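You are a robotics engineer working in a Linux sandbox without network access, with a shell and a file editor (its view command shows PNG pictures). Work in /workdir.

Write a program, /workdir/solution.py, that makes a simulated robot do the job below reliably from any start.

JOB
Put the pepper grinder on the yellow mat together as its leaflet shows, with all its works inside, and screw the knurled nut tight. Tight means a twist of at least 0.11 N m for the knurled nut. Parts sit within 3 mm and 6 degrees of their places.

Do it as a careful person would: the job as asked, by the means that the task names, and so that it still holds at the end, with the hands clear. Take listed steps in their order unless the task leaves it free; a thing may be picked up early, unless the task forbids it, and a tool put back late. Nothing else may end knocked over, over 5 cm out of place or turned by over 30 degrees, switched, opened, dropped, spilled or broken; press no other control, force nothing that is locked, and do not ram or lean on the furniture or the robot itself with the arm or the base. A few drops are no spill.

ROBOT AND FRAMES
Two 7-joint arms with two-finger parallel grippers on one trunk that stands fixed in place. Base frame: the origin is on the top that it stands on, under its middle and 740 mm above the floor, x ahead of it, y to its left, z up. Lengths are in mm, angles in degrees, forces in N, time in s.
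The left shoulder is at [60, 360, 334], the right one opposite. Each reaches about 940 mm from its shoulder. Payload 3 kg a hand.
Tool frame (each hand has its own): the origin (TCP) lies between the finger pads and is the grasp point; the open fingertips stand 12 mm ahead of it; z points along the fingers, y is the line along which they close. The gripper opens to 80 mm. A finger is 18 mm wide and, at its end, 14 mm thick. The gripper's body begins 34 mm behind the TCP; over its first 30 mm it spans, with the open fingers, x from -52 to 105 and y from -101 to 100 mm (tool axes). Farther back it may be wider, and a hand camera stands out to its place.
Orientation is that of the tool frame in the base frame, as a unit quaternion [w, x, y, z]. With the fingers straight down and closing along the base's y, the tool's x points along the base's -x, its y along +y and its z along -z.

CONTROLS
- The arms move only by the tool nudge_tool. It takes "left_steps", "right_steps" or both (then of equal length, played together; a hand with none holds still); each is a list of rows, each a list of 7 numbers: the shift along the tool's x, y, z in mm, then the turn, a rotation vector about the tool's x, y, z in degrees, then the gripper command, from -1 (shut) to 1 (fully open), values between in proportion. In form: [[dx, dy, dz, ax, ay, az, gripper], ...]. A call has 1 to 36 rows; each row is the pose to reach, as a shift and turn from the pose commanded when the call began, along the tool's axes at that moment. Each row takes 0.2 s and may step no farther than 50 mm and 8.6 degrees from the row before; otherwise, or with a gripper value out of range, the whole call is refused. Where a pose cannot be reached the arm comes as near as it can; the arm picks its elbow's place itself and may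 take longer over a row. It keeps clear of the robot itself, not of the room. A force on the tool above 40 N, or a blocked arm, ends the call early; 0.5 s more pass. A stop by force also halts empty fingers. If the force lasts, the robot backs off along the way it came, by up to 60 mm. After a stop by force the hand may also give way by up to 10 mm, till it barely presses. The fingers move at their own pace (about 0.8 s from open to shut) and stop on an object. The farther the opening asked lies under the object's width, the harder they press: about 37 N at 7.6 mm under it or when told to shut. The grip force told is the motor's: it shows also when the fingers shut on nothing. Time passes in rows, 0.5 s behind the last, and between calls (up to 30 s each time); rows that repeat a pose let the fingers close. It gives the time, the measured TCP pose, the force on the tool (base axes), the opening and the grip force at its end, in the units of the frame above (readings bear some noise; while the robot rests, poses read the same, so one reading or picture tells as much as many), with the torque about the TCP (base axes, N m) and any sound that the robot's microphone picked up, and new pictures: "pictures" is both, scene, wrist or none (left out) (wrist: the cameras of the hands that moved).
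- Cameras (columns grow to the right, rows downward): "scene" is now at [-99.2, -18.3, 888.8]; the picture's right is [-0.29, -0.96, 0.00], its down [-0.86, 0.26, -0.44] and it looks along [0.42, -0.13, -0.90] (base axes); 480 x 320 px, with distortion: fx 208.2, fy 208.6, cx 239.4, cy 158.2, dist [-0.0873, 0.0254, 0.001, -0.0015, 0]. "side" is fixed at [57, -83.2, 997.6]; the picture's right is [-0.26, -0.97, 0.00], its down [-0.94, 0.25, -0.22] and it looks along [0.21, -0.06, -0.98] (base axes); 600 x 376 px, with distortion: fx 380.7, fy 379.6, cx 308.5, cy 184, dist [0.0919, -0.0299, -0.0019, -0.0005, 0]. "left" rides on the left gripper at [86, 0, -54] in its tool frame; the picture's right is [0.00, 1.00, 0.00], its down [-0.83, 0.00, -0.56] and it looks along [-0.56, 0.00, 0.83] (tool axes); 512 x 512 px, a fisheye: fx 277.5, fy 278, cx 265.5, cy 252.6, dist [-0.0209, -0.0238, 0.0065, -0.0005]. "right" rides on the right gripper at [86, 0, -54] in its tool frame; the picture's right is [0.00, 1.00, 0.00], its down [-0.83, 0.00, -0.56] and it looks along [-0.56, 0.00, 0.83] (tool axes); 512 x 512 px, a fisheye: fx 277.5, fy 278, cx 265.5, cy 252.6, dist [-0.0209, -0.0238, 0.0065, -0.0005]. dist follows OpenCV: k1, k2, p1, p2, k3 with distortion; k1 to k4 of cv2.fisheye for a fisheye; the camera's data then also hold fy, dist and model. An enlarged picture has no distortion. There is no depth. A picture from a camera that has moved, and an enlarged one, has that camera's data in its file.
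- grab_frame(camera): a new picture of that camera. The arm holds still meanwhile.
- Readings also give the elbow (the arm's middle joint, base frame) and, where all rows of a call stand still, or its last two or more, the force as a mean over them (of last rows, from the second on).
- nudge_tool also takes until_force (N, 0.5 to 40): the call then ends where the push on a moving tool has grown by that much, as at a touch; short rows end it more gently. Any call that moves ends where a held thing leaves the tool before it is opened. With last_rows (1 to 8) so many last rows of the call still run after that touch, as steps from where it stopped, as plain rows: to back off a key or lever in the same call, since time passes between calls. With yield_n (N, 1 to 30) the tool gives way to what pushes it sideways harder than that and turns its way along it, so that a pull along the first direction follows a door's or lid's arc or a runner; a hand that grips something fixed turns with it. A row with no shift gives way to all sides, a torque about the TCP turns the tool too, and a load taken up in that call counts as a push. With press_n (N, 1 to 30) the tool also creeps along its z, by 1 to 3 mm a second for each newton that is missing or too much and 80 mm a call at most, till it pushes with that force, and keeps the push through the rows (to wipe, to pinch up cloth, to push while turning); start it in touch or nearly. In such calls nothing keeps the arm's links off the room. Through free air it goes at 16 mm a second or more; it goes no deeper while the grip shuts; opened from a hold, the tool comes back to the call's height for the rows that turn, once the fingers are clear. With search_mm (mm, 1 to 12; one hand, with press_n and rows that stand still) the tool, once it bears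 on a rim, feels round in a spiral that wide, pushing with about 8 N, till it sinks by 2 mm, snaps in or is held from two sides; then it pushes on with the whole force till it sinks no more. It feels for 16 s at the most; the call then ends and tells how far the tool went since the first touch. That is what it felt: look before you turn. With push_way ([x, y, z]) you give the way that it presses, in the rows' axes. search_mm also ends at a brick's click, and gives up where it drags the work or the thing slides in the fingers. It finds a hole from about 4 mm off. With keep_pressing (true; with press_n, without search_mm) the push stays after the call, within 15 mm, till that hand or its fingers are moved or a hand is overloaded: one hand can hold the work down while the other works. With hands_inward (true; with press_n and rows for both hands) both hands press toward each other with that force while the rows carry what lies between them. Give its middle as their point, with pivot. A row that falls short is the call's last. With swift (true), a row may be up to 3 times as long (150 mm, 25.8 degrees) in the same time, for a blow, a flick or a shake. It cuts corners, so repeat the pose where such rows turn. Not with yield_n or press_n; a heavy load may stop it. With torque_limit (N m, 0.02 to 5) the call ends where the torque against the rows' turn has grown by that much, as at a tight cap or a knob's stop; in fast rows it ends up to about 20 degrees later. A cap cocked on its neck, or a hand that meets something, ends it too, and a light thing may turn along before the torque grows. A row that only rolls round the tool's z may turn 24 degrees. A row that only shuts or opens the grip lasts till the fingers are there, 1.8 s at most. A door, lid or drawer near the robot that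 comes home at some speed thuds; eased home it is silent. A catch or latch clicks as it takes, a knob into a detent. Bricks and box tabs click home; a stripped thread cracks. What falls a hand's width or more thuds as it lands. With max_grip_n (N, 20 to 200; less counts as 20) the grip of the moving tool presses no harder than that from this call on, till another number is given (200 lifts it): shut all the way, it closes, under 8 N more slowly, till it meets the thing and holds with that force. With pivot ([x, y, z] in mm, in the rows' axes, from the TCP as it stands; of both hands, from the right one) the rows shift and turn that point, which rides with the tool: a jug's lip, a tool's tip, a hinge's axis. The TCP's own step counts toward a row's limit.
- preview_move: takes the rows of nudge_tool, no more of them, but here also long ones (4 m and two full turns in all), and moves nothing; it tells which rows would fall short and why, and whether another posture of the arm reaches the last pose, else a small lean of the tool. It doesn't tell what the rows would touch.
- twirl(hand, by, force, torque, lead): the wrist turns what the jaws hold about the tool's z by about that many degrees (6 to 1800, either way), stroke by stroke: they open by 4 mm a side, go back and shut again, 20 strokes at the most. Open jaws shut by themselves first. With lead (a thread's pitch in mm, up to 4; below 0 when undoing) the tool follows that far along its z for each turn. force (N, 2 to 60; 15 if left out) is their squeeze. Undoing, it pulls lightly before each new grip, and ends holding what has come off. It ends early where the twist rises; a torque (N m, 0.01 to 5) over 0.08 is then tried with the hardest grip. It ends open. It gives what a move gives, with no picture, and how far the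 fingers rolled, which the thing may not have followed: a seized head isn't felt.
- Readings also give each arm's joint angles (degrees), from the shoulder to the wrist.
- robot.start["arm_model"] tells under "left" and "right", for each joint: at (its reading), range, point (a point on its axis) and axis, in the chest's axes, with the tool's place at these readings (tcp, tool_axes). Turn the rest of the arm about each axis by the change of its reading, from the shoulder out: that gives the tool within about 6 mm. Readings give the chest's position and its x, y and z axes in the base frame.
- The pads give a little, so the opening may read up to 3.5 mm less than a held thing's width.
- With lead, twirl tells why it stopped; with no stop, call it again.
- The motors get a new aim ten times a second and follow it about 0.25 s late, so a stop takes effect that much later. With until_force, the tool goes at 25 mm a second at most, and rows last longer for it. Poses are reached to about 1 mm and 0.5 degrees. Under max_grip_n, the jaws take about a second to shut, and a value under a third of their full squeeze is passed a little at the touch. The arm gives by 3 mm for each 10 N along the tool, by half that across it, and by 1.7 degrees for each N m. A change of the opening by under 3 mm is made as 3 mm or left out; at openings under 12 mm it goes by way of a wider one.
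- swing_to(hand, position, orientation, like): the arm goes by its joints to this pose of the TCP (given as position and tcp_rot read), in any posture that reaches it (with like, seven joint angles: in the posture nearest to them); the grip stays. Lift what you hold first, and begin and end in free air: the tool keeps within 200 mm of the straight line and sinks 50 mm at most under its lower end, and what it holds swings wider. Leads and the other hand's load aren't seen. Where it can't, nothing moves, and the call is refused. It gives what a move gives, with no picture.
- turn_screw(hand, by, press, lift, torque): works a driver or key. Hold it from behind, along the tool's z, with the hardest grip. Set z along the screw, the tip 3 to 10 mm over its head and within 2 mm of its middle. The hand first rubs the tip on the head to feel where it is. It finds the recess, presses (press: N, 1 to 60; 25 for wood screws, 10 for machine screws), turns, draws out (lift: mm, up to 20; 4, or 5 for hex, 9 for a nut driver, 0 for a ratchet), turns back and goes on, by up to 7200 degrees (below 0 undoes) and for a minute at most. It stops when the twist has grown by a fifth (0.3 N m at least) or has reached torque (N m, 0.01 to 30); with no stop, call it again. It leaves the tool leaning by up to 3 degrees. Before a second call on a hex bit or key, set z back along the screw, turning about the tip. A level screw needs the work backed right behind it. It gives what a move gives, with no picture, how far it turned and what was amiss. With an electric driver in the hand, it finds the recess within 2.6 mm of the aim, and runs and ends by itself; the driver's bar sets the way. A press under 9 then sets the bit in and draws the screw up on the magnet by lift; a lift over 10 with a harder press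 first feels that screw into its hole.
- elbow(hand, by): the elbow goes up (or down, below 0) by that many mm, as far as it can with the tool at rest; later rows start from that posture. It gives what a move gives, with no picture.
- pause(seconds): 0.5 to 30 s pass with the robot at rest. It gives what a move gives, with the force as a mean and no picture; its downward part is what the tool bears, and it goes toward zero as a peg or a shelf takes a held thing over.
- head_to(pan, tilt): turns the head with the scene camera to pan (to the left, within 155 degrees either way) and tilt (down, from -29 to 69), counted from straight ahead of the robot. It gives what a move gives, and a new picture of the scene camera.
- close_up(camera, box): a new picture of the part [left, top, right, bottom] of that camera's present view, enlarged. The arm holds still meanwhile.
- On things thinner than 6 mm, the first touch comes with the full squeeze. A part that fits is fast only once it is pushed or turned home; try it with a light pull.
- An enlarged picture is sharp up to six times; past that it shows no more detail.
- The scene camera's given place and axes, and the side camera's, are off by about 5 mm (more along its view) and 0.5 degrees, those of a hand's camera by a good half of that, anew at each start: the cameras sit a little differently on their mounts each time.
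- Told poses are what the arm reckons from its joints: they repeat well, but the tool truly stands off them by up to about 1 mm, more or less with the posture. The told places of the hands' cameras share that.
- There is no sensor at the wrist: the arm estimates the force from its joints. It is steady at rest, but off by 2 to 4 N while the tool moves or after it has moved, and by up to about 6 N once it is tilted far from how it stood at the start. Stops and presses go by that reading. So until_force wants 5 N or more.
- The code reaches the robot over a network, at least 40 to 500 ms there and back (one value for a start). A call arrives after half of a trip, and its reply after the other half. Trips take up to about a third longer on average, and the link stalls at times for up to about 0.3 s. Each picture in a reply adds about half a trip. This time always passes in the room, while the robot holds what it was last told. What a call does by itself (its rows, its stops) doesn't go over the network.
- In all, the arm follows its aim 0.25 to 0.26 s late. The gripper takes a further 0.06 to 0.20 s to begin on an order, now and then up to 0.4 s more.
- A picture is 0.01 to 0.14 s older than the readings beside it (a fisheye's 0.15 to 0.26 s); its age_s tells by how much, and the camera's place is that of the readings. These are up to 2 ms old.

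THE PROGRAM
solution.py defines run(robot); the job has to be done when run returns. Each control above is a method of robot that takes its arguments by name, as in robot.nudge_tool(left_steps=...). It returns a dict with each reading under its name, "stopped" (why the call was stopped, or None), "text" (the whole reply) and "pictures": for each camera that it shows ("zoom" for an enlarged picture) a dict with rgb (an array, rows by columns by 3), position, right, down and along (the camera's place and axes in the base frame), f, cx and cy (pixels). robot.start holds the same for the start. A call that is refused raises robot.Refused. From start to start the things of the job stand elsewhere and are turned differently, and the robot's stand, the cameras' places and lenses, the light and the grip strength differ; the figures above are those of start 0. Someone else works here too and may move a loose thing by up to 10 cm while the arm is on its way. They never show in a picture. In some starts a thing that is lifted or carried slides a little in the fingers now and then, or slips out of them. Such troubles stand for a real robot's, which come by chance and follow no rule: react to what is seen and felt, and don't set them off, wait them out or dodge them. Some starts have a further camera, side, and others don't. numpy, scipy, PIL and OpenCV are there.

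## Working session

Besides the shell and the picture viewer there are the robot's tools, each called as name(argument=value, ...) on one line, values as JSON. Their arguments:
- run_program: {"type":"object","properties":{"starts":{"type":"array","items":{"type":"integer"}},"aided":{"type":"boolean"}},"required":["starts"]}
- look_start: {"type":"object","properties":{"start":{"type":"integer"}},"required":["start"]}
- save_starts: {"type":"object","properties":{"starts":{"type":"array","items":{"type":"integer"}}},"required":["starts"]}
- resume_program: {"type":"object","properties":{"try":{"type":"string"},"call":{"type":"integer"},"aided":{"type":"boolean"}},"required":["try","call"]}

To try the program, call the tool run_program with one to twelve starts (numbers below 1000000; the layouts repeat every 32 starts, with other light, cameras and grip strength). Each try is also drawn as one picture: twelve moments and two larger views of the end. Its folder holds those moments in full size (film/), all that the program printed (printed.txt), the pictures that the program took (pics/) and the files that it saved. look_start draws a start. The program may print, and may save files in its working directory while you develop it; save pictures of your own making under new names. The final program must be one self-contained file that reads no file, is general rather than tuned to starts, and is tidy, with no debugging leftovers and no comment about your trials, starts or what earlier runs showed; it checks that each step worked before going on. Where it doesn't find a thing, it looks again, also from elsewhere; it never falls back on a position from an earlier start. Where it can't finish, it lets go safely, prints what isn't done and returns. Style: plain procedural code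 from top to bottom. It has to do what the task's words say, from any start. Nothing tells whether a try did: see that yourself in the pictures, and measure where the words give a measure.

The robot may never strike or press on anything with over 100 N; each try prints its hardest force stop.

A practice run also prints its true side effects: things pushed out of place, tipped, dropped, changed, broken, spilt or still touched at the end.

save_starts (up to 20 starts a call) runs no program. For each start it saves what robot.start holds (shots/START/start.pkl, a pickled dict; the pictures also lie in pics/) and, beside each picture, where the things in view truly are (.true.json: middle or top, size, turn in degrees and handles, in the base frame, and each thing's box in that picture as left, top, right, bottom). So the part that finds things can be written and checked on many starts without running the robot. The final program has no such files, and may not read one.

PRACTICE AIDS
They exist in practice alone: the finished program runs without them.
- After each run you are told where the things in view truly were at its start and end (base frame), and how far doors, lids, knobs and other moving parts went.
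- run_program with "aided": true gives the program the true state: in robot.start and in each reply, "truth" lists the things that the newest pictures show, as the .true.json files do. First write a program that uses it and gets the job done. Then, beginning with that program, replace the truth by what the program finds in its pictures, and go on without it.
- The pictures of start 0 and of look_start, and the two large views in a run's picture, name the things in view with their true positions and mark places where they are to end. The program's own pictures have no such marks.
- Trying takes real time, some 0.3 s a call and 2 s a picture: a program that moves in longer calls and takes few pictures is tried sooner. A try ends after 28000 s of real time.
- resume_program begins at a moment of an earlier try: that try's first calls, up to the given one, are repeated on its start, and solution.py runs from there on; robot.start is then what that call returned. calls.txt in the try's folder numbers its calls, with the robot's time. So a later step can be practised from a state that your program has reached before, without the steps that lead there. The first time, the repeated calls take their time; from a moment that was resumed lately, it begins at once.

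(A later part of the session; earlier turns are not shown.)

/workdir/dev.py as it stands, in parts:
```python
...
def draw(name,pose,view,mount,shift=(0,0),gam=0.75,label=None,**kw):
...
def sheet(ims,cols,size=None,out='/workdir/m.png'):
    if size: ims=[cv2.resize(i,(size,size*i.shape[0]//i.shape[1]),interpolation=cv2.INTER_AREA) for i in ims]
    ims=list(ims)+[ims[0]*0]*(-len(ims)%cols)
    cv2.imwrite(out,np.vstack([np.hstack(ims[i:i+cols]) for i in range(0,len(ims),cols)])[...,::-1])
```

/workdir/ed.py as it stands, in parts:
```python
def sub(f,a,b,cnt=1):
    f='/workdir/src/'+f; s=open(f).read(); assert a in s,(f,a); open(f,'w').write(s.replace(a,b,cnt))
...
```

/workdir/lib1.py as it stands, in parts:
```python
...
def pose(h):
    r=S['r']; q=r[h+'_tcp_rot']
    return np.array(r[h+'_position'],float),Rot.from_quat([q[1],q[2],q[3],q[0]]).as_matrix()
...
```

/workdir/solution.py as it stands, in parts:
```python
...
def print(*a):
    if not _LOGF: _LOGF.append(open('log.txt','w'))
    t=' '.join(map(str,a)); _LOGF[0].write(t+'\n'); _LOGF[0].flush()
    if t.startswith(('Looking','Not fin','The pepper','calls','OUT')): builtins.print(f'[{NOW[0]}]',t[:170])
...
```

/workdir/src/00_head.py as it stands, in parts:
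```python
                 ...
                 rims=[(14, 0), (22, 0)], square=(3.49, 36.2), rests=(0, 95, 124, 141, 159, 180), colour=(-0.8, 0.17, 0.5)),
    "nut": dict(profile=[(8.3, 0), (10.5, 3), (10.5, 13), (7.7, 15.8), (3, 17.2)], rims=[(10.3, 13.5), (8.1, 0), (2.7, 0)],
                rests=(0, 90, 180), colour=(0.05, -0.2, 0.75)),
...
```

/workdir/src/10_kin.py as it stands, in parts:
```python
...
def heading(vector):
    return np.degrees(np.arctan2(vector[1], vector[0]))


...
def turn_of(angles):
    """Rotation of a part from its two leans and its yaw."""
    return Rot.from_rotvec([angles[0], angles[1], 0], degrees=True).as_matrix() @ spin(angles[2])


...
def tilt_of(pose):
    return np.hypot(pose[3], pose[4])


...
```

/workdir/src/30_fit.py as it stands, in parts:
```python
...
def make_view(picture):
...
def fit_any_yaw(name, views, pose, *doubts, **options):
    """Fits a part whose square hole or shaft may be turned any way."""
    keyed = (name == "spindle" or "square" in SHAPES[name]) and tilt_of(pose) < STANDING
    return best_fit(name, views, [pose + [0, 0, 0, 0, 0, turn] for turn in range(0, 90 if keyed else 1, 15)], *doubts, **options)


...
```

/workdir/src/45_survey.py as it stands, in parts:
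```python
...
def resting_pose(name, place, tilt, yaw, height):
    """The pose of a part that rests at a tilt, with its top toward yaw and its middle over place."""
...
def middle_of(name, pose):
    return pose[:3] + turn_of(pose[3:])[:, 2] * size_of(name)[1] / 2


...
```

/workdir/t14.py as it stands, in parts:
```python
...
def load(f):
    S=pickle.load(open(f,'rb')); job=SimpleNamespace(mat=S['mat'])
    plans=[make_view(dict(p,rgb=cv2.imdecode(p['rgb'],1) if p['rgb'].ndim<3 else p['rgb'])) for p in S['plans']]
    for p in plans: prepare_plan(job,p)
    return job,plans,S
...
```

View /workdir/runs/044_start13/film.png

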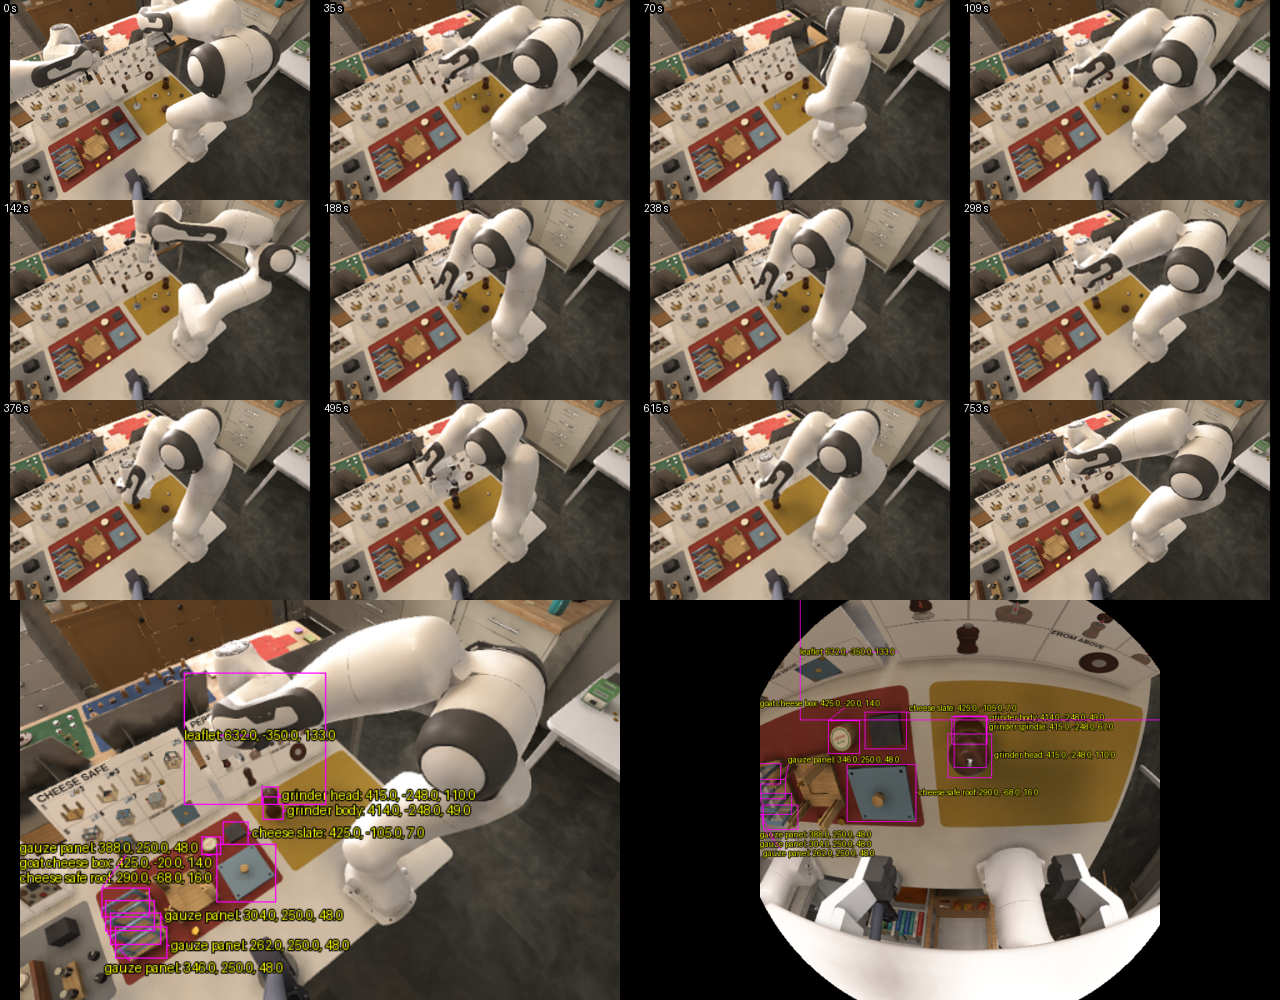

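```bash
cd /workdir && cat showlog.py; cat dev.py; python3 showlog.py runs/044_start13 0 1 3 4
```

```text
from dev import *
L=pickle.load(open(sys.argv[1]+'/log.pkl','rb')); tags=sys.argv[2].split(',') if len(sys.argv)>2 else None
ims=[draw(l['name'],l['pose'],make_view(p),l['mount'],l['shifts'][k],label=f"{i} {l['tag']} {l['name']}") for i,l in enumerate(L) if not tags or l['tag'] in tags or str(i) in tags for k,p in enumerate(l['pics'])]
c=min(len(ims),6 if len(ims)>12 else 4); sheet(ims,c,min(512,1700//c))
import glob,pickle,time,sys,os
for _f in sorted(glob.glob('/workdir/src/[0-8]*.py')): exec(compile(open(_f).read(),_f,'exec'))
np.set_printoptions(precision=2,suppress=True,linewidth=170)
def draw(name,pose,view,mount,shift=(0,0),gam=0.75,label=None,**kw):
    im=(255*(view.rgb/255)**gam).astype('u1').copy()
    pts,n=edges(name,pose,view,mount,**kw)
    if len(pts):
      px=project(view,mount,pts@turn_of(pose[3:]).T+pose[:3])+shift
      miss,sure=find_edges(view,px,n,3)
      for p,m,s in zip(px,miss,sure):
        cv2.circle(im,(int(p[0]*16),int(p[1]*16)),20,(0,255,0) if s>0.5 and abs(m)<2 else (255,0,0),-1,cv2.LINE_AA,4)
    if label: cv2.putText(im,label,(5,22),0,0.7,(255,0,255),2)
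    return im
def sheet(ims,cols,size=None,out='/workdir/m.png'):
    if size: ims=[cv2.resize(i,(size,size*i.shape[0]//i.shape[1]),interpolation=cv2.INTER_AREA) for i in ims]
    ims=list(ims)+[ims[0]*0]*(-len(ims)%cols)
    cv2.imwrite(out,np.vstack([np.hstack(ims[i:i+cols]) for i in range(0,len(ims),cols)])[...,::-1])
```

View /workdir/m.png

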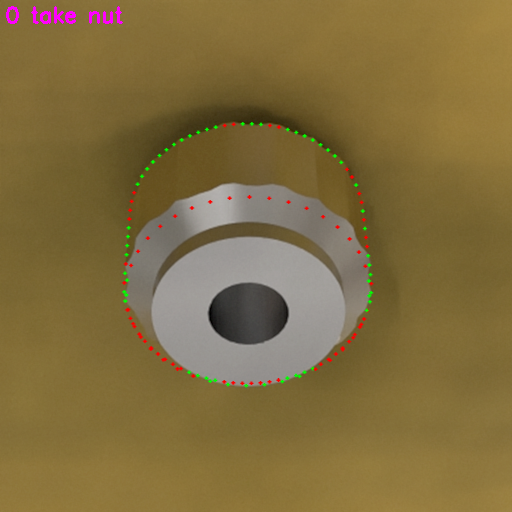

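```bash
cd /workdir && cat > t18.py <<'E'
from dev import *
def flipped(name,pose):
    tilt=tilt_of(pose); axis=turn_of(pose[3:])[:,2]
    t=180-tilt if tilt<20 or tilt>170 else tilt
    return resting_pose(name,middle_of(name,pose),round(t),heading(axis)+180,0)
ims=[]
for f in sorted(glob.glob('runs/0[34]*/log.pkl')):
    try: L=pickle.load(open(f,'rb'))
    except Exception as e: continue
    for i,l in enumerate(L):
        if l['tag']!='take' or l['name'] not in sys.argv[1].split(',') or l['truth'] is None or 'md' not in l: continue
        v=[make_view(p) for p in l['pics']]; n=l['name']
        a=fit_any_yaw(n,v,l['guess'],l['doubt'],l['mount0'],l['md']); b=fit_any_yaw(n,v,flipped(n,l['guess']),l['doubt'],l['mount0'],l['md'])
        print(f[5:-8],i,n,'tilt guess %.0f true %.0f'%(tilt_of(l['guess']),l['truth'][4]),a.found,b.found)
        if l['truth'][4]>20: ims+=[draw(n,r.pose,v[0],r.mount,r.shifts[0]) for r in (a,b)]
if ims: sheet(ims,4,400)
E
python3 t18.py nut
```

```text
031_start1 7 nut tilt guess 0 true 0 [0.47] [0.3]
031_start13 11 nut tilt guess 0 true 0 [0.81] [0.43]
031_start15 7 nut tilt guess 0 true 0 [0.59] [0.43]
031_start7 2 nut tilt guess 0 true 0 [0.37] [0.27]
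031_start8 2 nut tilt guess 0 true 0 [0.62] [0.45]
033_start0 46 nut tilt guess 0 true 0 [0.56] [0.23]
033_start1 39 nut tilt guess 0 true 0 [0.54] [0.26]
033_start4 47 nut tilt guess 0 true 0 [0.59] [0.27]
033_start4 49 nut tilt guess 0 true 0 [0.6] [0.28]
037_start1 38 nut tilt guess 0 true 0 [0.61] [0.29]
037_start1 41 nut tilt guess 0 true 0 [0.64] [0.28]
037_start13 41 nut tilt guess 0 true 0 [0.58] [0.26]
037_start13 43 nut tilt guess 180 true 180 [0.49] [0.43]
037_start13 46 nut tilt guess 180 true 180 [0.51] [0.4]
037_start13 49 nut tilt guess 180 true 180 [0.57] [0.4]
037_start13 51 nut tilt guess 180 true 143 [0.54] [0.41]
037_start13 54 nut tilt guess 180 true 180 [0.55] [0.38]
037_start13 56 nut tilt guess 180 true 180 [0.5] [0.41]
037_start13 59 nut tilt guess 180 true 180 [0.52] [0.45]
037_start13 62 nut tilt guess 180 true 180 [0.47] [0.45]
037_start13 65 nut tilt guess 180 true 180 [0.54] [0.43]
037_start15 41 nut tilt guess 0 true 0 [0.46] [0.32]
037_start15 44 nut tilt guess 0 true 0 [0.59] [0.27]
039_start13 38 nut tilt guess 0 true 0 [0.65] [0.3]
039_start13 41 nut tilt guess 0 true 0 [0.56] [0.26]
039_start2 42 nut tilt guess 0 true 0 [0.48] [0.22]
039_start8 43 nut tilt guess 0 true 0 [0.53] [0.27]
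039_start8 46 nut tilt guess 0 true 0 [0.48] [0.21]
041_start14 0 nut tilt guess 0 true 0 [0.5] [0.32]
041_start14 56 nut tilt guess 0 true 0 [0.61] [0.36]
041_start7 65 nut tilt guess 0 true 0 [0.62] [0.3]
041_start7 68 nut tilt guess 0 true 0 [0.53] [0.25]
041_start9 0 nut tilt guess 0 true 0 [0.79] [0.48]
041_start9 59 nut tilt guess 0 true 0 [0.58] [0.3]
043_start2 0 nut tilt guess 0 true 0 [0.51] [0.35]
044_start13 0 nut tilt guess 0 true 180 [0.45] [0.44]
```

View /workdir/m.png

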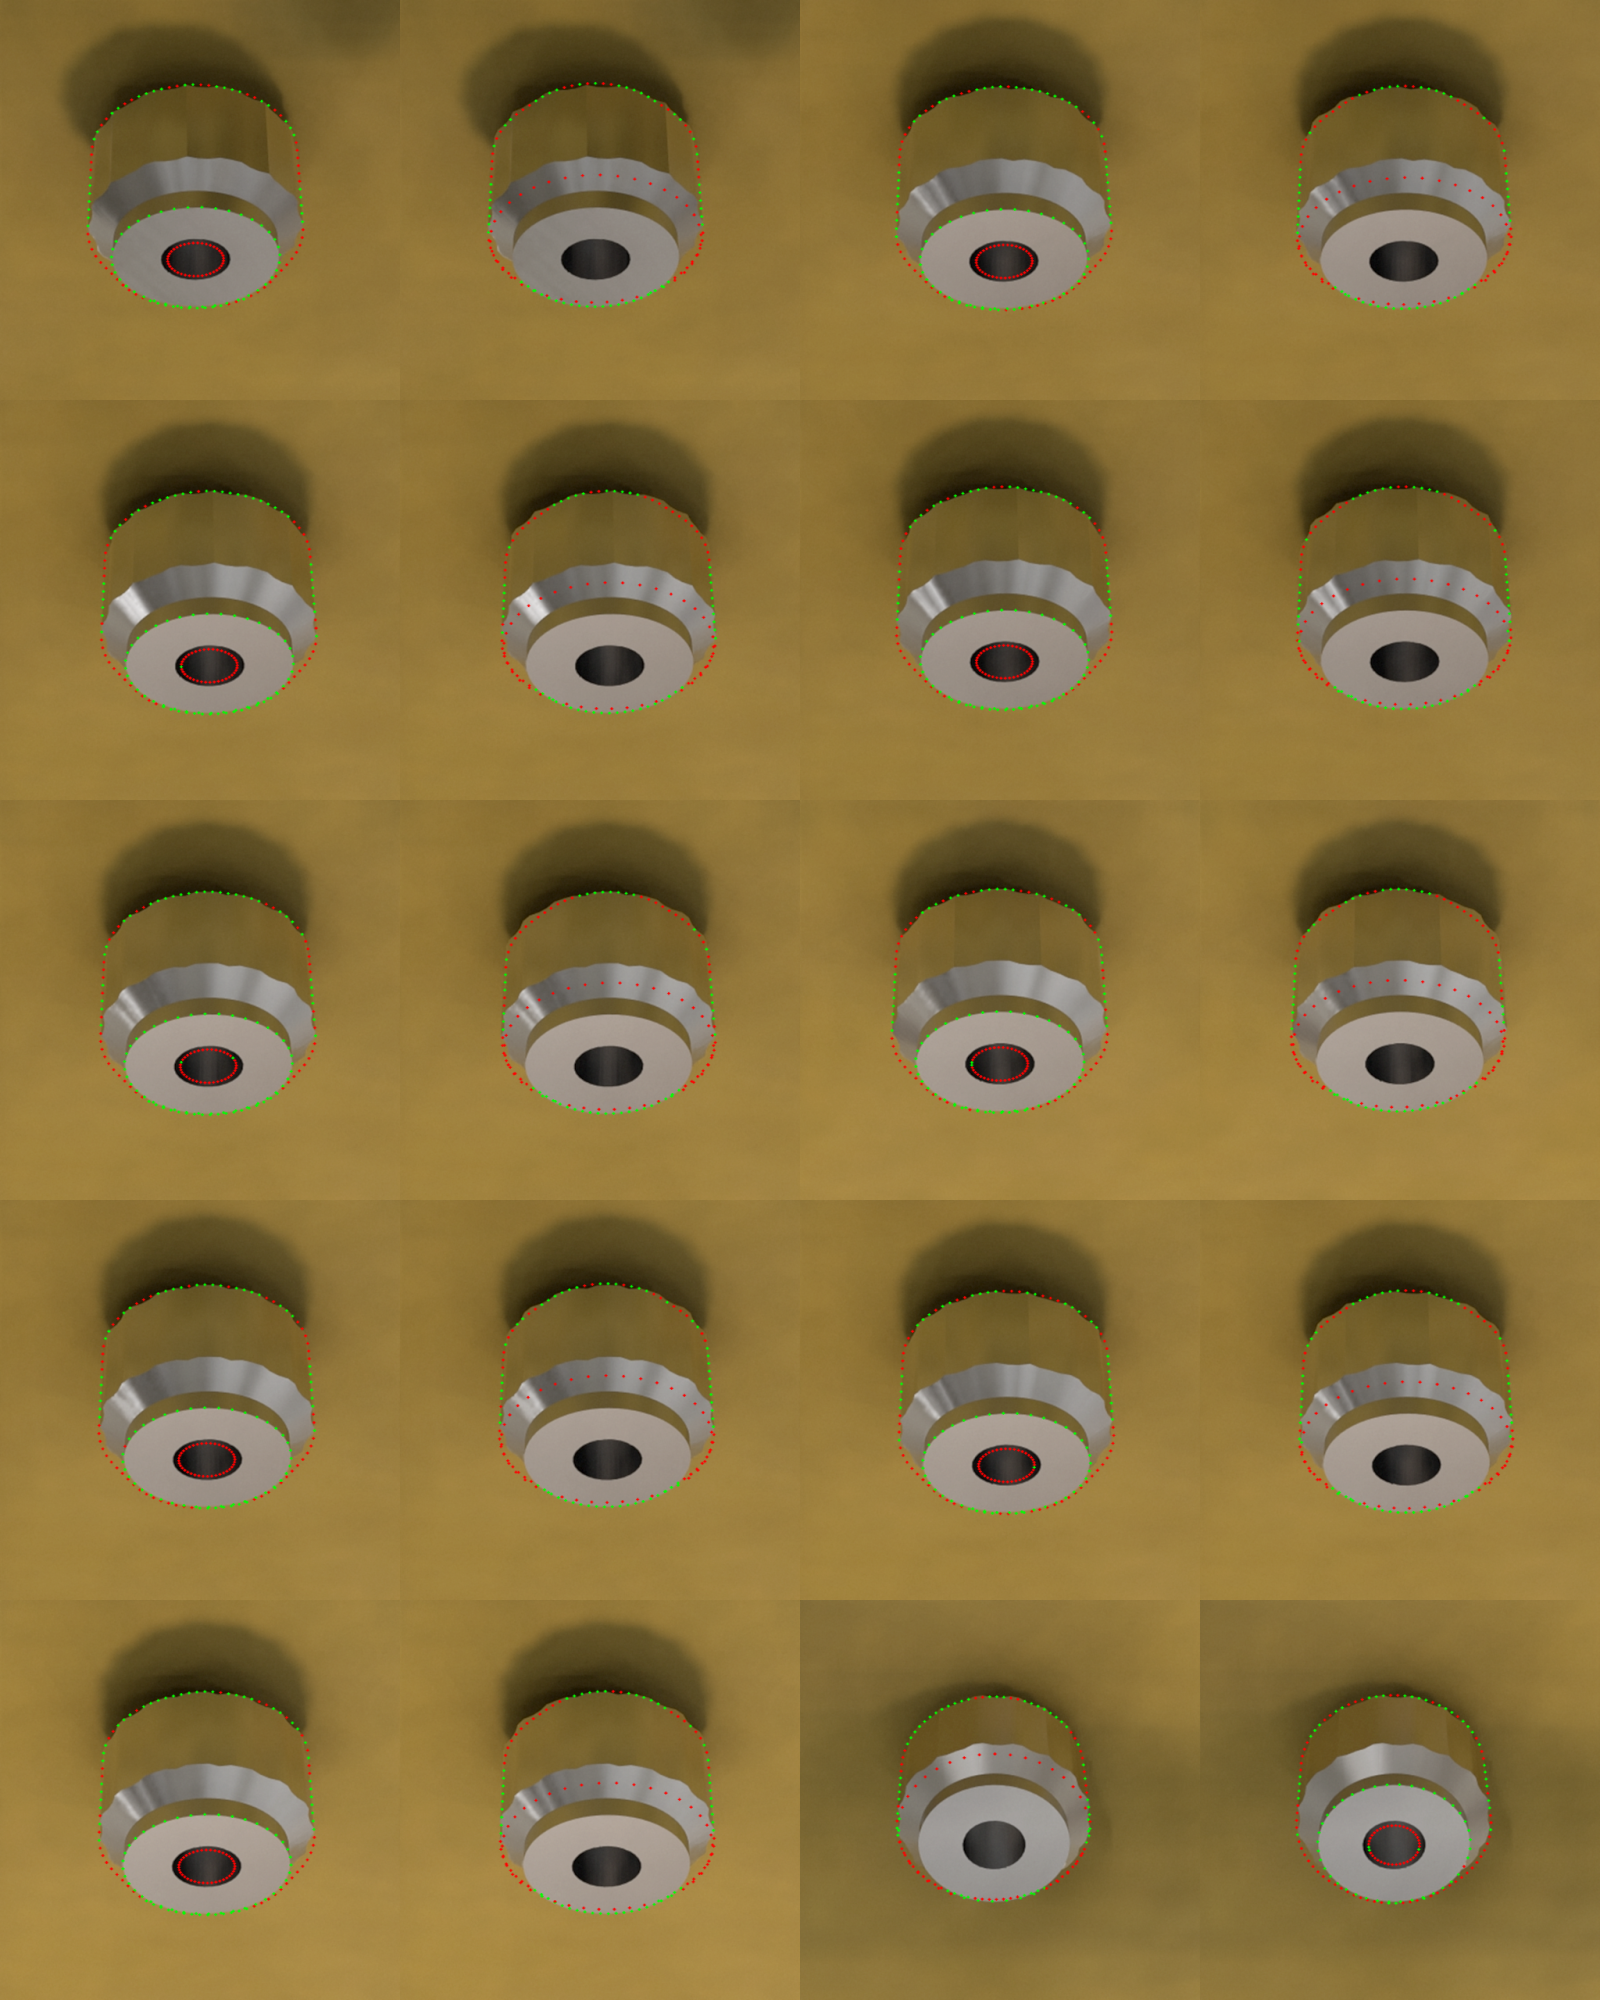

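```bash
cd /workdir && cat ed.py; python3 - <<'E'
from ed import *
sub('src/00_head.py','''profile=[(8.3, 0), (10.5, 3), (10.5, 13), (7.7, 15.8), (3, 17.2)], rims=[(10.3, 13.5), (8.1, 0), (2.7, 0)],''','''profile=[(8.1, 0), (10.5, 4.8), (10.5, 13), (7.7, 15.8), (3, 17.2)], rims=[(10.3, 13.5), (8.0, 0), (3.25, 0)],''')
E
python3 t18.py nut
```

```text
def sub(f,a,b,cnt=1):
    f='/workdir/src/'+f; s=open(f).read(); assert a in s,(f,a); open(f,'w').write(s.replace(a,b,cnt))
def between(f,a,b,new):
    f='/workdir/src/'+f; s=open(f).read(); i=s.index(a); j=s.index(b,i+1) if b else len(s); open(f,'w').write(s[:i]+new+s[j:])
031_start1 7 nut tilt guess 0 true 0 [0.47] [0.3]
031_start13 11 nut tilt guess 0 true 0 [0.81] [0.43]
031_start15 7 nut tilt guess 0 true 0 [0.59] [0.43]
031_start7 2 nut tilt guess 0 true 0 [0.37] [0.27]
031_start8 2 nut tilt guess 0 true 0 [0.62] [0.45]
033_start0 46 nut tilt guess 0 true 0 [0.56] [0.23]
033_start1 39 nut tilt guess 0 true 0 [0.54] [0.26]
033_start4 47 nut tilt guess 0 true 0 [0.59] [0.27]
033_start4 49 nut tilt guess 0 true 0 [0.6] [0.28]
037_start1 38 nut tilt guess 0 true 0 [0.61] [0.29]
037_start1 41 nut tilt guess 0 true 0 [0.64] [0.28]
037_start13 41 nut tilt guess 0 true 0 [0.58] [0.26]
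037_start13 43 nut tilt guess 180 true 180 [0.49] [0.43]
037_start13 46 nut tilt guess 180 true 180 [0.51] [0.4]
037_start13 49 nut tilt guess 180 true 180 [0.57] [0.4]
037_start13 51 nut tilt guess 180 true 143 [0.54] [0.41]
037_start13 54 nut tilt guess 180 true 180 [0.55] [0.38]
037_start13 56 nut tilt guess 180 true 180 [0.5] [0.41]
037_start13 59 nut tilt guess 180 true 180 [0.52] [0.45]
037_start13 62 nut tilt guess 180 true 180 [0.47] [0.45]
037_start13 65 nut tilt guess 180 true 180 [0.54] [0.43]
037_start15 41 nut tilt guess 0 true 0 [0.46] [0.32]
037_start15 44 nut tilt guess 0 true 0 [0.59] [0.27]
039_start13 38 nut tilt guess 0 true 0 [0.65] [0.3]
039_start13 41 nut tilt guess 0 true 0 [0.56] [0.26]
039_start2 42 nut tilt guess 0 true 0 [0.48] [0.22]
039_start8 43 nut tilt guess 0 true 0 [0.53] [0.27]
039_start8 46 nut tilt guess 0 true 0 [0.48] [0.21]
041_start14 0 nut tilt guess 0 true 0 [0.5] [0.32]
041_start14 56 nut tilt guess 0 true 0 [0.61] [0.36]
041_start7 65 nut tilt guess 0 true 0 [0.62] [0.3]
041_start7 68 nut tilt guess 0 true 0 [0.53] [0.25]
041_start9 0 nut tilt guess 0 true 0 [0.79] [0.48]
041_start9 59 nut tilt guess 0 true 0 [0.58] [0.3]
043_start2 0 nut tilt guess 0 true 0 [0.51] [0.35]
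044_start13 0 nut tilt guess 0 true 180 [0.45] [0.44]Traceback (most recent call last):
  File "<stdin>", line 2, in <module>
  File "/workdir/ed.py", line 2, in sub
    f='/workdir/src/'+f; s=open(f).read(); assert a in s,(f,a); open(f,'w').write(s.replace(a,b,cnt))
                           ~~~~^^^
FileNotFoundError: [Errno 2] No such file or directory: '/workdir/src/src/00_head.py'
```

```bash
cd /workdir && python3 - <<'E'
from ed import *
sub('00_head.py','''profile=[(8.3, 0), (10.5, 3), (10.5, 13), (7.7, 15.8), (3, 17.2)], rims=[(10.3, 13.5), (8.1, 0), (2.7, 0)],''','''profile=[(8.1, 0), (10.5, 4.8), (10.5, 13), (7.7, 15.8), (3, 17.2)], rims=[(10.3, 13.5), (8.0, 0), (3.25, 0)],''')
E
python3 t18.py nut | cut -c5- | paste - - ; python3 t18.py cone,head,body | awk '{print}' | cut -c5- | paste - - | head -90
```

```text
start1 7 nut tilt guess 0 true 0 [0.5] [0.33]	start13 11 nut tilt guess 0 true 0 [0.85] [0.47]
start15 7 nut tilt guess 0 true 0 [0.47] [0.33]	start7 2 nut tilt guess 0 true 0 [0.44] [0.26]
start8 2 nut tilt guess 0 true 0 [0.58] [0.34]	start0 46 nut tilt guess 0 true 0 [0.59] [0.26]
start1 39 nut tilt guess 0 true 0 [0.69] [0.37]	start4 47 nut tilt guess 0 true 0 [0.61] [0.38]
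start4 49 nut tilt guess 0 true 0 [0.66] [0.32]	start1 38 nut tilt guess 0 true 0 [0.77] [0.42]
start1 41 nut tilt guess 0 true 0 [0.67] [0.31]	start13 41 nut tilt guess 0 true 0 [0.74] [0.39]
start13 43 nut tilt guess 180 true 180 [0.81] [0.34]	start13 46 nut tilt guess 180 true 180 [0.81] [0.39]
start13 49 nut tilt guess 180 true 180 [0.79] [0.37]	start13 51 nut tilt guess 180 true 143 [0.81] [0.4]
start13 54 nut tilt guess 180 true 180 [0.84] [0.32]	start13 56 nut tilt guess 180 true 180 [0.82] [0.37]
start13 59 nut tilt guess 180 true 180 [0.81] [0.4]	start13 62 nut tilt guess 180 true 180 [0.82] [0.41]
start13 65 nut tilt guess 180 true 180 [0.84] [0.38]	start15 41 nut tilt guess 0 true 0 [0.53] [0.4]
start15 44 nut tilt guess 0 true 0 [0.62] [0.26]	start13 38 nut tilt guess 0 true 0 [0.79] [0.36]
start13 41 nut tilt guess 0 true 0 [0.62] [0.32]	start2 42 nut tilt guess 0 true 0 [0.58] [0.3]
start8 43 nut tilt guess 0 true 0 [0.54] [0.28]	start8 46 nut tilt guess 0 true 0 [0.54] [0.32]
start14 0 nut tilt guess 0 true 0 [0.6] [0.34]	start14 56 nut tilt guess 0 true 0 [0.77] [0.31]
start7 65 nut tilt guess 0 true 0 [0.76] [0.38]	start7 68 nut tilt guess 0 true 0 [0.7] [0.38]
start9 0 nut tilt guess 0 true 0 [0.84] [0.53]	start9 59 nut tilt guess 0 true 0 [0.61] [0.3]
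start2 0 nut tilt guess 0 true 0 [0.54] [0.31]	start13 0 nut tilt guess 0 true 180 [0.48] [0.8]
start1 0 head tilt guess 0 true 0 [0.39] [0.46]	start1 1 body tilt guess 0 true 0 [0.52] [0.25]
start13 0 cone tilt guess 0 true 0 [0.56] [0.17]	start13 5 body tilt guess 0 true 0 [0.99] [0.22]
start13 13 head tilt guess 0 true 0 [0.88] [0.3]	start15 5 body tilt guess 0 true 0 [0.59] [0.19]
start15 9 head tilt guess 0 true 0 [0.46] [0.37]	start4 0 body tilt guess 0 true 0 [0.9] [0.21]
start4 4 cone tilt guess 0 true 0 [0.4] [0.29]	start4 6 head tilt guess 0 true 0 [0.95] [0.32]
start7 0 head tilt guess 0 true 0 [0.32] [0.46]	start7 1 cone tilt guess 0 true 0 [0.26] [0.33]
start7 7 body tilt guess 0 true 0 [0.39] [0.26]	start8 6 body tilt guess 0 true 0 [0.65] [0.23]
start8 8 cone tilt guess 0 true 0 [0.34] [0.21]	start8 9 head tilt guess 0 true 0 [0.66] [0.34]
start0 4 cone tilt guess 0 true 0 [0.36] [0.11]	start0 22 body tilt guess 0 true 0 [0.81] [0.25]
start0 23 body tilt guess 92 true 92 [0.48] [0.14]	start0 26 body tilt guess 0 true 0 [0.85] [0.24]
start0 27 body tilt guess 0 true 0 [0.83] [0.25]	start0 40 head tilt guess 0 true 0 [0.86] [0.22]
start1 1 cone tilt guess 0 true 0 [0.42] [0.25]	start1 20 body tilt guess 0 true 0 [0.92] [0.29]
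start1 33 head tilt guess 0 true 0 [0.82] [0.26]	start4 1 cone tilt guess 0 true 0 [0.53] [0.25]
start4 4 cone tilt guess 0 true 0 [0.44] [0.21]	start4 25 body tilt guess 0 true 0 [0.82] [0.26]
start4 41 head tilt guess 0 true 0 [0.91] [0.24]	start0 4 cone tilt guess 0 true 0 [0.33] [0.11]
start0 6 cone tilt guess 0 true 0 [0.36] [0.11]	start0 24 body tilt guess 0 true 0 [0.73] [0.23]
start1 1 cone tilt guess 0 true 0 [0.44] [0.27]	start1 19 body tilt guess 0 true 0 [0.91] [0.27]
start1 32 head tilt guess 0 true 0 [0.83] [0.27]	start13 1 cone tilt guess 0 true 0 [0.55] [0.31]
start13 20 body tilt guess 0 true 0 [0.93] [0.27]	start13 33 head tilt guess 0 true 0 [0.86] [0.29]
start13 34 head tilt guess 0 true 0 [0.88] [0.26]	start13 35 head tilt guess 0 true 0 [0.87] [0.29]
start15 4 cone tilt guess 0 true 0 [0.47] [0.25]	start15 22 body tilt guess 0 true 0 [0.86] [0.31]
start15 35 head tilt guess 0 true 0 [0.88] [0.23]	start8 4 cone tilt guess 0 true 0 [0.53] [0.15]
start8 22 body tilt guess 0 true 0 [0.99] [0.33]	start13 1 cone tilt guess 0 true 0 [0.54] [0.29]
start13 19 body tilt guess 0 true 0 [0.92] [0.31]	start13 32 head tilt guess 0 true 0 [0.9] [0.28]
start2 4 cone tilt guess 0 true 0 [0.49] [0.2]	start2 23 body tilt guess 0 true 0 [0.93] [0.27]
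start2 36 head tilt guess 0 true 0 [0.88] [0.23]	start8 4 cone tilt guess 0 true 0 [0.55] [0.18]
start8 24 body tilt guess 0 true 0 [1.] [0.31]	start8 37 head tilt guess 0 true 0 [0.84] [0.26]
start0 10 cone tilt guess 0 true 0 [0.38] [0.14]	start14 3 cone tilt guess 0 true 0 [0.72] [0.19]
start14 13 cone tilt guess 0 true 0 [0.55] [0.27]	start14 37 body tilt guess 0 true 0 [0.9] [0.32]
start14 50 head tilt guess 0 true 0 [0.87] [0.28]	start7 3 body tilt guess 0 true 0 [0.69] [0.33]
start7 9 head tilt guess 0 true 0 [0.46] [0.2]	start7 12 cone tilt guess 0 true 0 [0.51] [0.14]
start7 30 body tilt guess 92 true 92 [0.57] [0.43]	start7 33 body tilt guess 0 true 0 [0.98] [0.28]
start7 46 head tilt guess 95 true 90 [0.84] [0.27]	start7 49 head tilt guess 0 true 0 [0.92] [0.26]
start9 3 body tilt guess 0 true 0 [0.92] [0.36]	start9 7 cone tilt guess 0 true 0 [0.7] [0.23]
start9 10 head tilt guess 0 true 0 [0.98] [0.45]	start9 17 cone tilt guess 0 true 0 [0.01] [0.01]
start9 19 cone tilt guess 0 true 0 [0.57] [0.21]	start9 37 body tilt guess 92 true 92 [0.52] [0.58]
start9 40 body tilt guess 0 true 0 [0.95] [0.33]	start9 53 head tilt guess 0 true 0 [0.94] [0.26]
start0 0 body tilt guess 92 true 92 [0.71] [0.19]	start0 2 body tilt guess 92 true 92 [0.57] [0.39]
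start0 5 body tilt guess 92 true 92 [0.72] [0.09]	start0 8 body tilt guess 0 true 0 [0.81] [0.23]
start2 2 body tilt guess 0 true 0 [0.94] [0.32]	start2 5 body tilt guess 0 true 0 [0.83] [0.36]
start2 8 body tilt guess 0 true 0 [0.94] [0.31]	start2 11 body tilt guess 0 true 0 [0.8] [0.38]
```

```bash
cd /workdir && cat > t19.py <<'E'
from dev import *
ims=[]
for f in sorted(glob.glob('runs/03[3-9]*/log.pkl')+glob.glob('runs/0[4-9]*/log.pkl')):
    try: L=pickle.load(open(f,'rb'))
    except Exception as e: continue
    for i,l in enumerate(L):
        if l['tag'] not in sys.argv[2].split(',') or l['name']!=sys.argv[1] or 'md' not in l: continue
        v=[make_view(p) for p in l['pics']]; n=l['name']
        a=fit_any_yaw(n,v,l['guess'],l['doubt'],l['mount0'],l['md'])
        ims.append((a.found[0],draw(n,a.pose,v[0],a.mount,a.shifts[0],label=f"{f[5:-8]} {a.found[0]:.2f}")))
ims.sort(key=lambda x:x[0]); print([round(x[0],2) for x in ims])
sheet([x[1] for x in ims[:8]],4,420)
E
python3 t19.py cone take
```

```text
[np.float64(0.01), np.float64(0.33), np.float64(0.36), np.float64(0.36), np.float64(0.38), np.float64(0.42), np.float64(0.44), np.float64(0.44), np.float64(0.47), np.float64(0.49), np.float64(0.51), np.float64(0.53), np.float64(0.53), np.float64(0.54), np.float64(0.55), np.float64(0.55), np.float64(0.55), np.float64(0.57), np.float64(0.7), np.float64(0.72)]
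```

View /workdir/m.png

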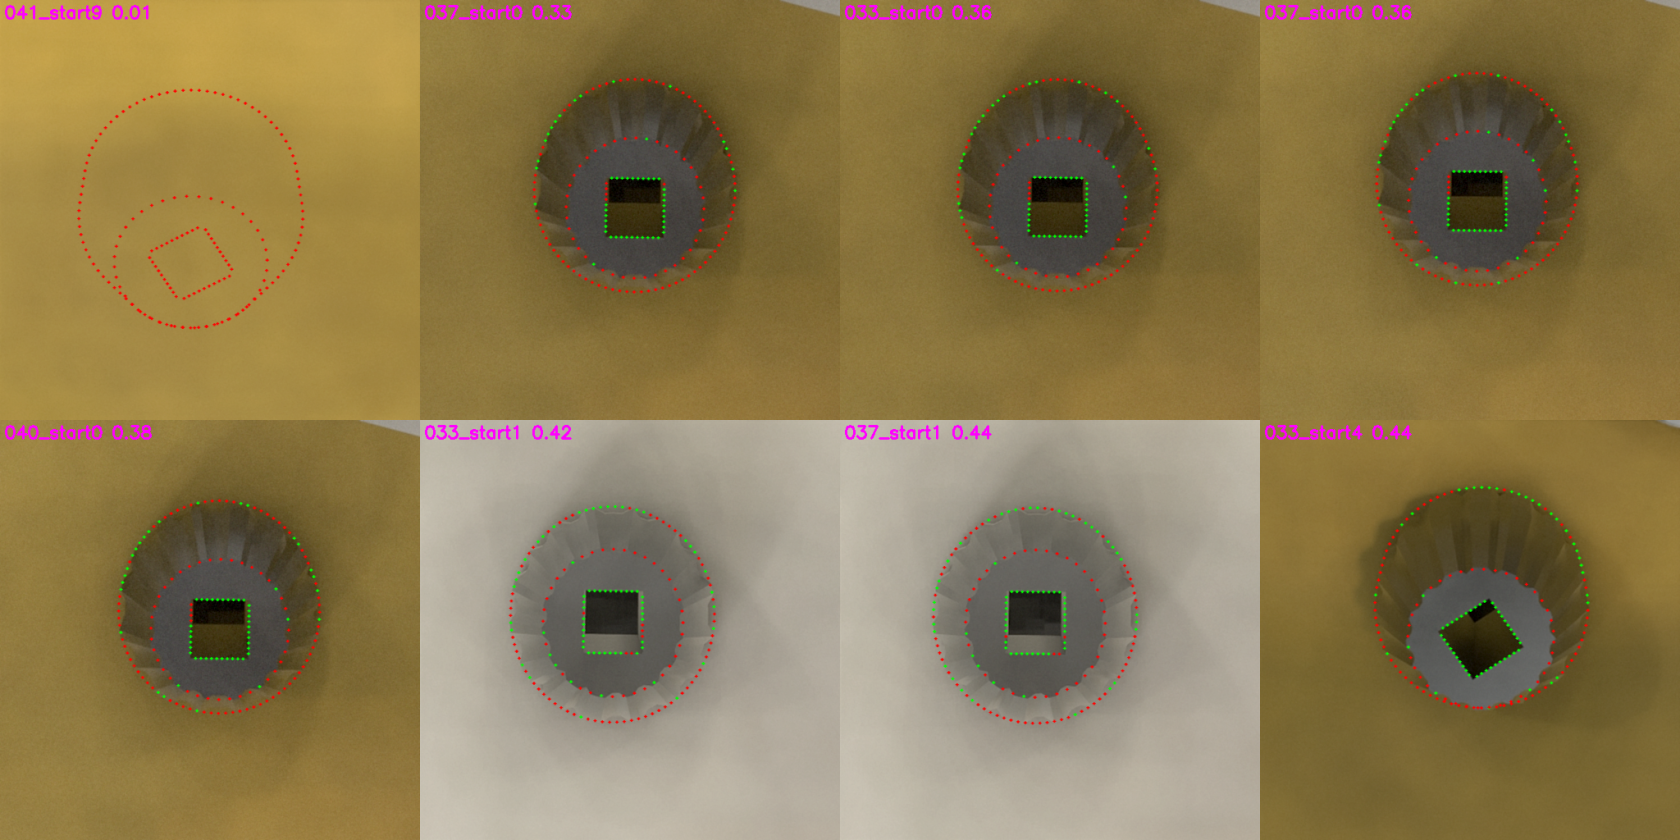

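```bash
cd /workdir && cat > t20.py <<'E'
import glob,pickle,collections,numpy as np,sys
D=collections.defaultdict(list)
for f in sorted(glob.glob('runs/03[3-9]*/log.pkl')+glob.glob('runs/0[4-9]*/log.pkl')):
    try: L=pickle.load(open(f,'rb'))
    except Exception as e: continue
    for i,l in enumerate(L): D[l['tag'],l['name']].append((round(float(np.min(l['found'])),2),f[5:-8].replace('_start','s')+':%d'%i))
for k in sorted(D): v=sorted(D[k]); print(k,len(v),'med',v[len(v)//2][0],v[:5])
E
python3 t20.py
```

```text
('calibrate', 'spindle') 18 med 0.85 [(0.75, '040s0:9'), (0.77, '037s0:5'), (0.79, '033s0:3'), (0.81, '033s4:3'), (0.81, '037s0:3')]
('check_load', 'body') 49 med 0.9 [(0.2, '042s0:11'), (0.53, '041s7:4'), (0.74, '042s0:1'), (0.78, '033s0:24'), (0.82, '037s1:20')]
('check_load', 'bush') 29 med 0.89 [(0.49, '041s7:6'), (0.74, '033s0:34'), (0.8, '033s4:32'), (0.81, '039s8:33'), (0.82, '033s4:35')]
('check_load', 'cone') 35 med 0.52 [(0.28, '039s13:2'), (0.33, '033s0:5'), (0.34, '033s0:7'), (0.34, '037s15:7'), (0.38, '037s0:9')]
('check_load', 'head') 34 med 0.9 [(0.25, '041s7:10'), (0.57, '041s7:48'), (0.82, '041s7:47'), (0.86, '041s14:53'), (0.87, '037s15:38')]
('check_load', 'nut') 55 med 0.6 [(0.23, '037s13:57'), (0.38, '039s8:44'), (0.43, '033s4:50'), (0.45, '037s15:42'), (0.45, '037s15:45')]
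('check_load', 'ring') 34 med 0.82 [(0.41, '041s7:8'), (0.67, '041s7:21'), (0.71, '037s0:15'), (0.73, '041s14:21'), (0.73, '041s7:19')]
('check_load', 'spindle') 23 med 0.68 [(0.5, '040s0:8'), (0.54, '040s0:7'), (0.56, '040s0:2'), (0.62, '040s0:1'), (0.63, '037s15:2')]
('check_load', 'spring') 32 med 0.6 [(0.52, '041s14:34'), (0.54, '033s0:17'), (0.55, '033s0:19'), (0.55, '037s0:21'), (0.56, '033s4:20')]
('is_seated', 'body') 14 med 0.87 [(0.77, '033s0:32'), (0.81, '039s2:28'), (0.84, '033s1:25'), (0.84, '033s4:30'), (0.85, '039s8:29')]
('is_seated', 'bush') 12 med 0.57 [(0.4, '033s0:39'), (0.51, '037s1:31'), (0.52, '039s13:31'), (0.55, '033s4:40'), (0.55, '037s13:32')]
('is_seated', 'cone') 15 med 0.51 [(0.42, '040s0:15'), (0.45, '037s1:6'), (0.48, '039s2:9'), (0.48, '041s7:17'), (0.49, '037s0:11')]
('is_seated', 'head') 12 med 0.87 [(0.8, '033s0:45'), (0.83, '037s13:40'), (0.84, '033s1:38'), (0.84, '041s7:64'), (0.85, '037s1:37')]
('is_seated', 'ring') 14 med 0.8 [(0.65, '041s7:23'), (0.67, '039s2:16'), (0.7, '037s0:17'), (0.73, '033s0:15'), (0.77, '041s9:30')]
('is_seated', 'spring') 14 med 0.71 [(0.65, '039s13:18'), (0.67, '037s8:21'), (0.67, '039s2:22'), (0.68, '041s7:29'), (0.7, '033s0:21')]
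('look_at_nut', 'nut') 130 med 0.51 [(0.02, '044s13:8'), (0.11, '037s15:59'), (0.12, '037s15:52'), (0.14, '041s7:74'), (0.23, '044s13:9')]
('look_at_spindle', 'spindle') 190 med 0.84 [(0.44, '041s7:63'), (0.46, '037s15:46'), (0.46, '044s13:2'), (0.47, '033s4:51'), (0.47, '041s7:70')]
('return_to_nut', 'nut') 3 med 0.58 [(0.04, '044s13:10'), (0.58, '037s15:60'), (0.65, '037s15:53')]
('take', 'body') 29 med 0.85 [(0.49, '033s0:23'), (0.52, '041s9:37'), (0.57, '041s7:30'), (0.57, '042s0:2'), (0.69, '041s7:3')]
('take', 'bush') 16 med 0.96 [(0.35, '041s7:5'), (0.86, '033s0:33'), (0.89, '039s8:30'), (0.92, '041s14:43'), (0.93, '033s1:26')]
('take', 'cone') 20 med 0.51 [(0.01, '041s9:17'), (0.33, '037s0:4'), (0.36, '033s0:4'), (0.36, '037s0:6'), (0.38, '040s0:10')]
('take', 'head') 17 med 0.87 [(0.46, '041s7:9'), (0.82, '033s1:33'), (0.83, '037s1:32'), (0.84, '039s8:37'), (0.84, '041s7:46')]
('take', 'nut') 31 med 0.54 [(0.45, '044s13:0'), (0.46, '037s15:41'), (0.47, '037s13:62'), (0.48, '039s2:42'), (0.48, '039s8:46')]
('take', 'ring') 21 med 0.9 [(0.03, '033s1:7'), (0.35, '041s7:7'), (0.76, '041s7:18'), (0.87, '037s15:10'), (0.88, '037s1:7')]
('take', 'spindle') 13 med 0.81 [(0.51, '040s0:0'), (0.73, '040s0:3'), (0.74, '041s7:0'), (0.77, '033s0:0'), (0.77, '037s0:0')]
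('take', 'spring') 16 med 0.73 [(0.36, '041s14:28'), (0.56, '037s0:18'), (0.61, '033s0:16'), (0.64, '041s14:6'), (0.69, '039s2:17')]
```

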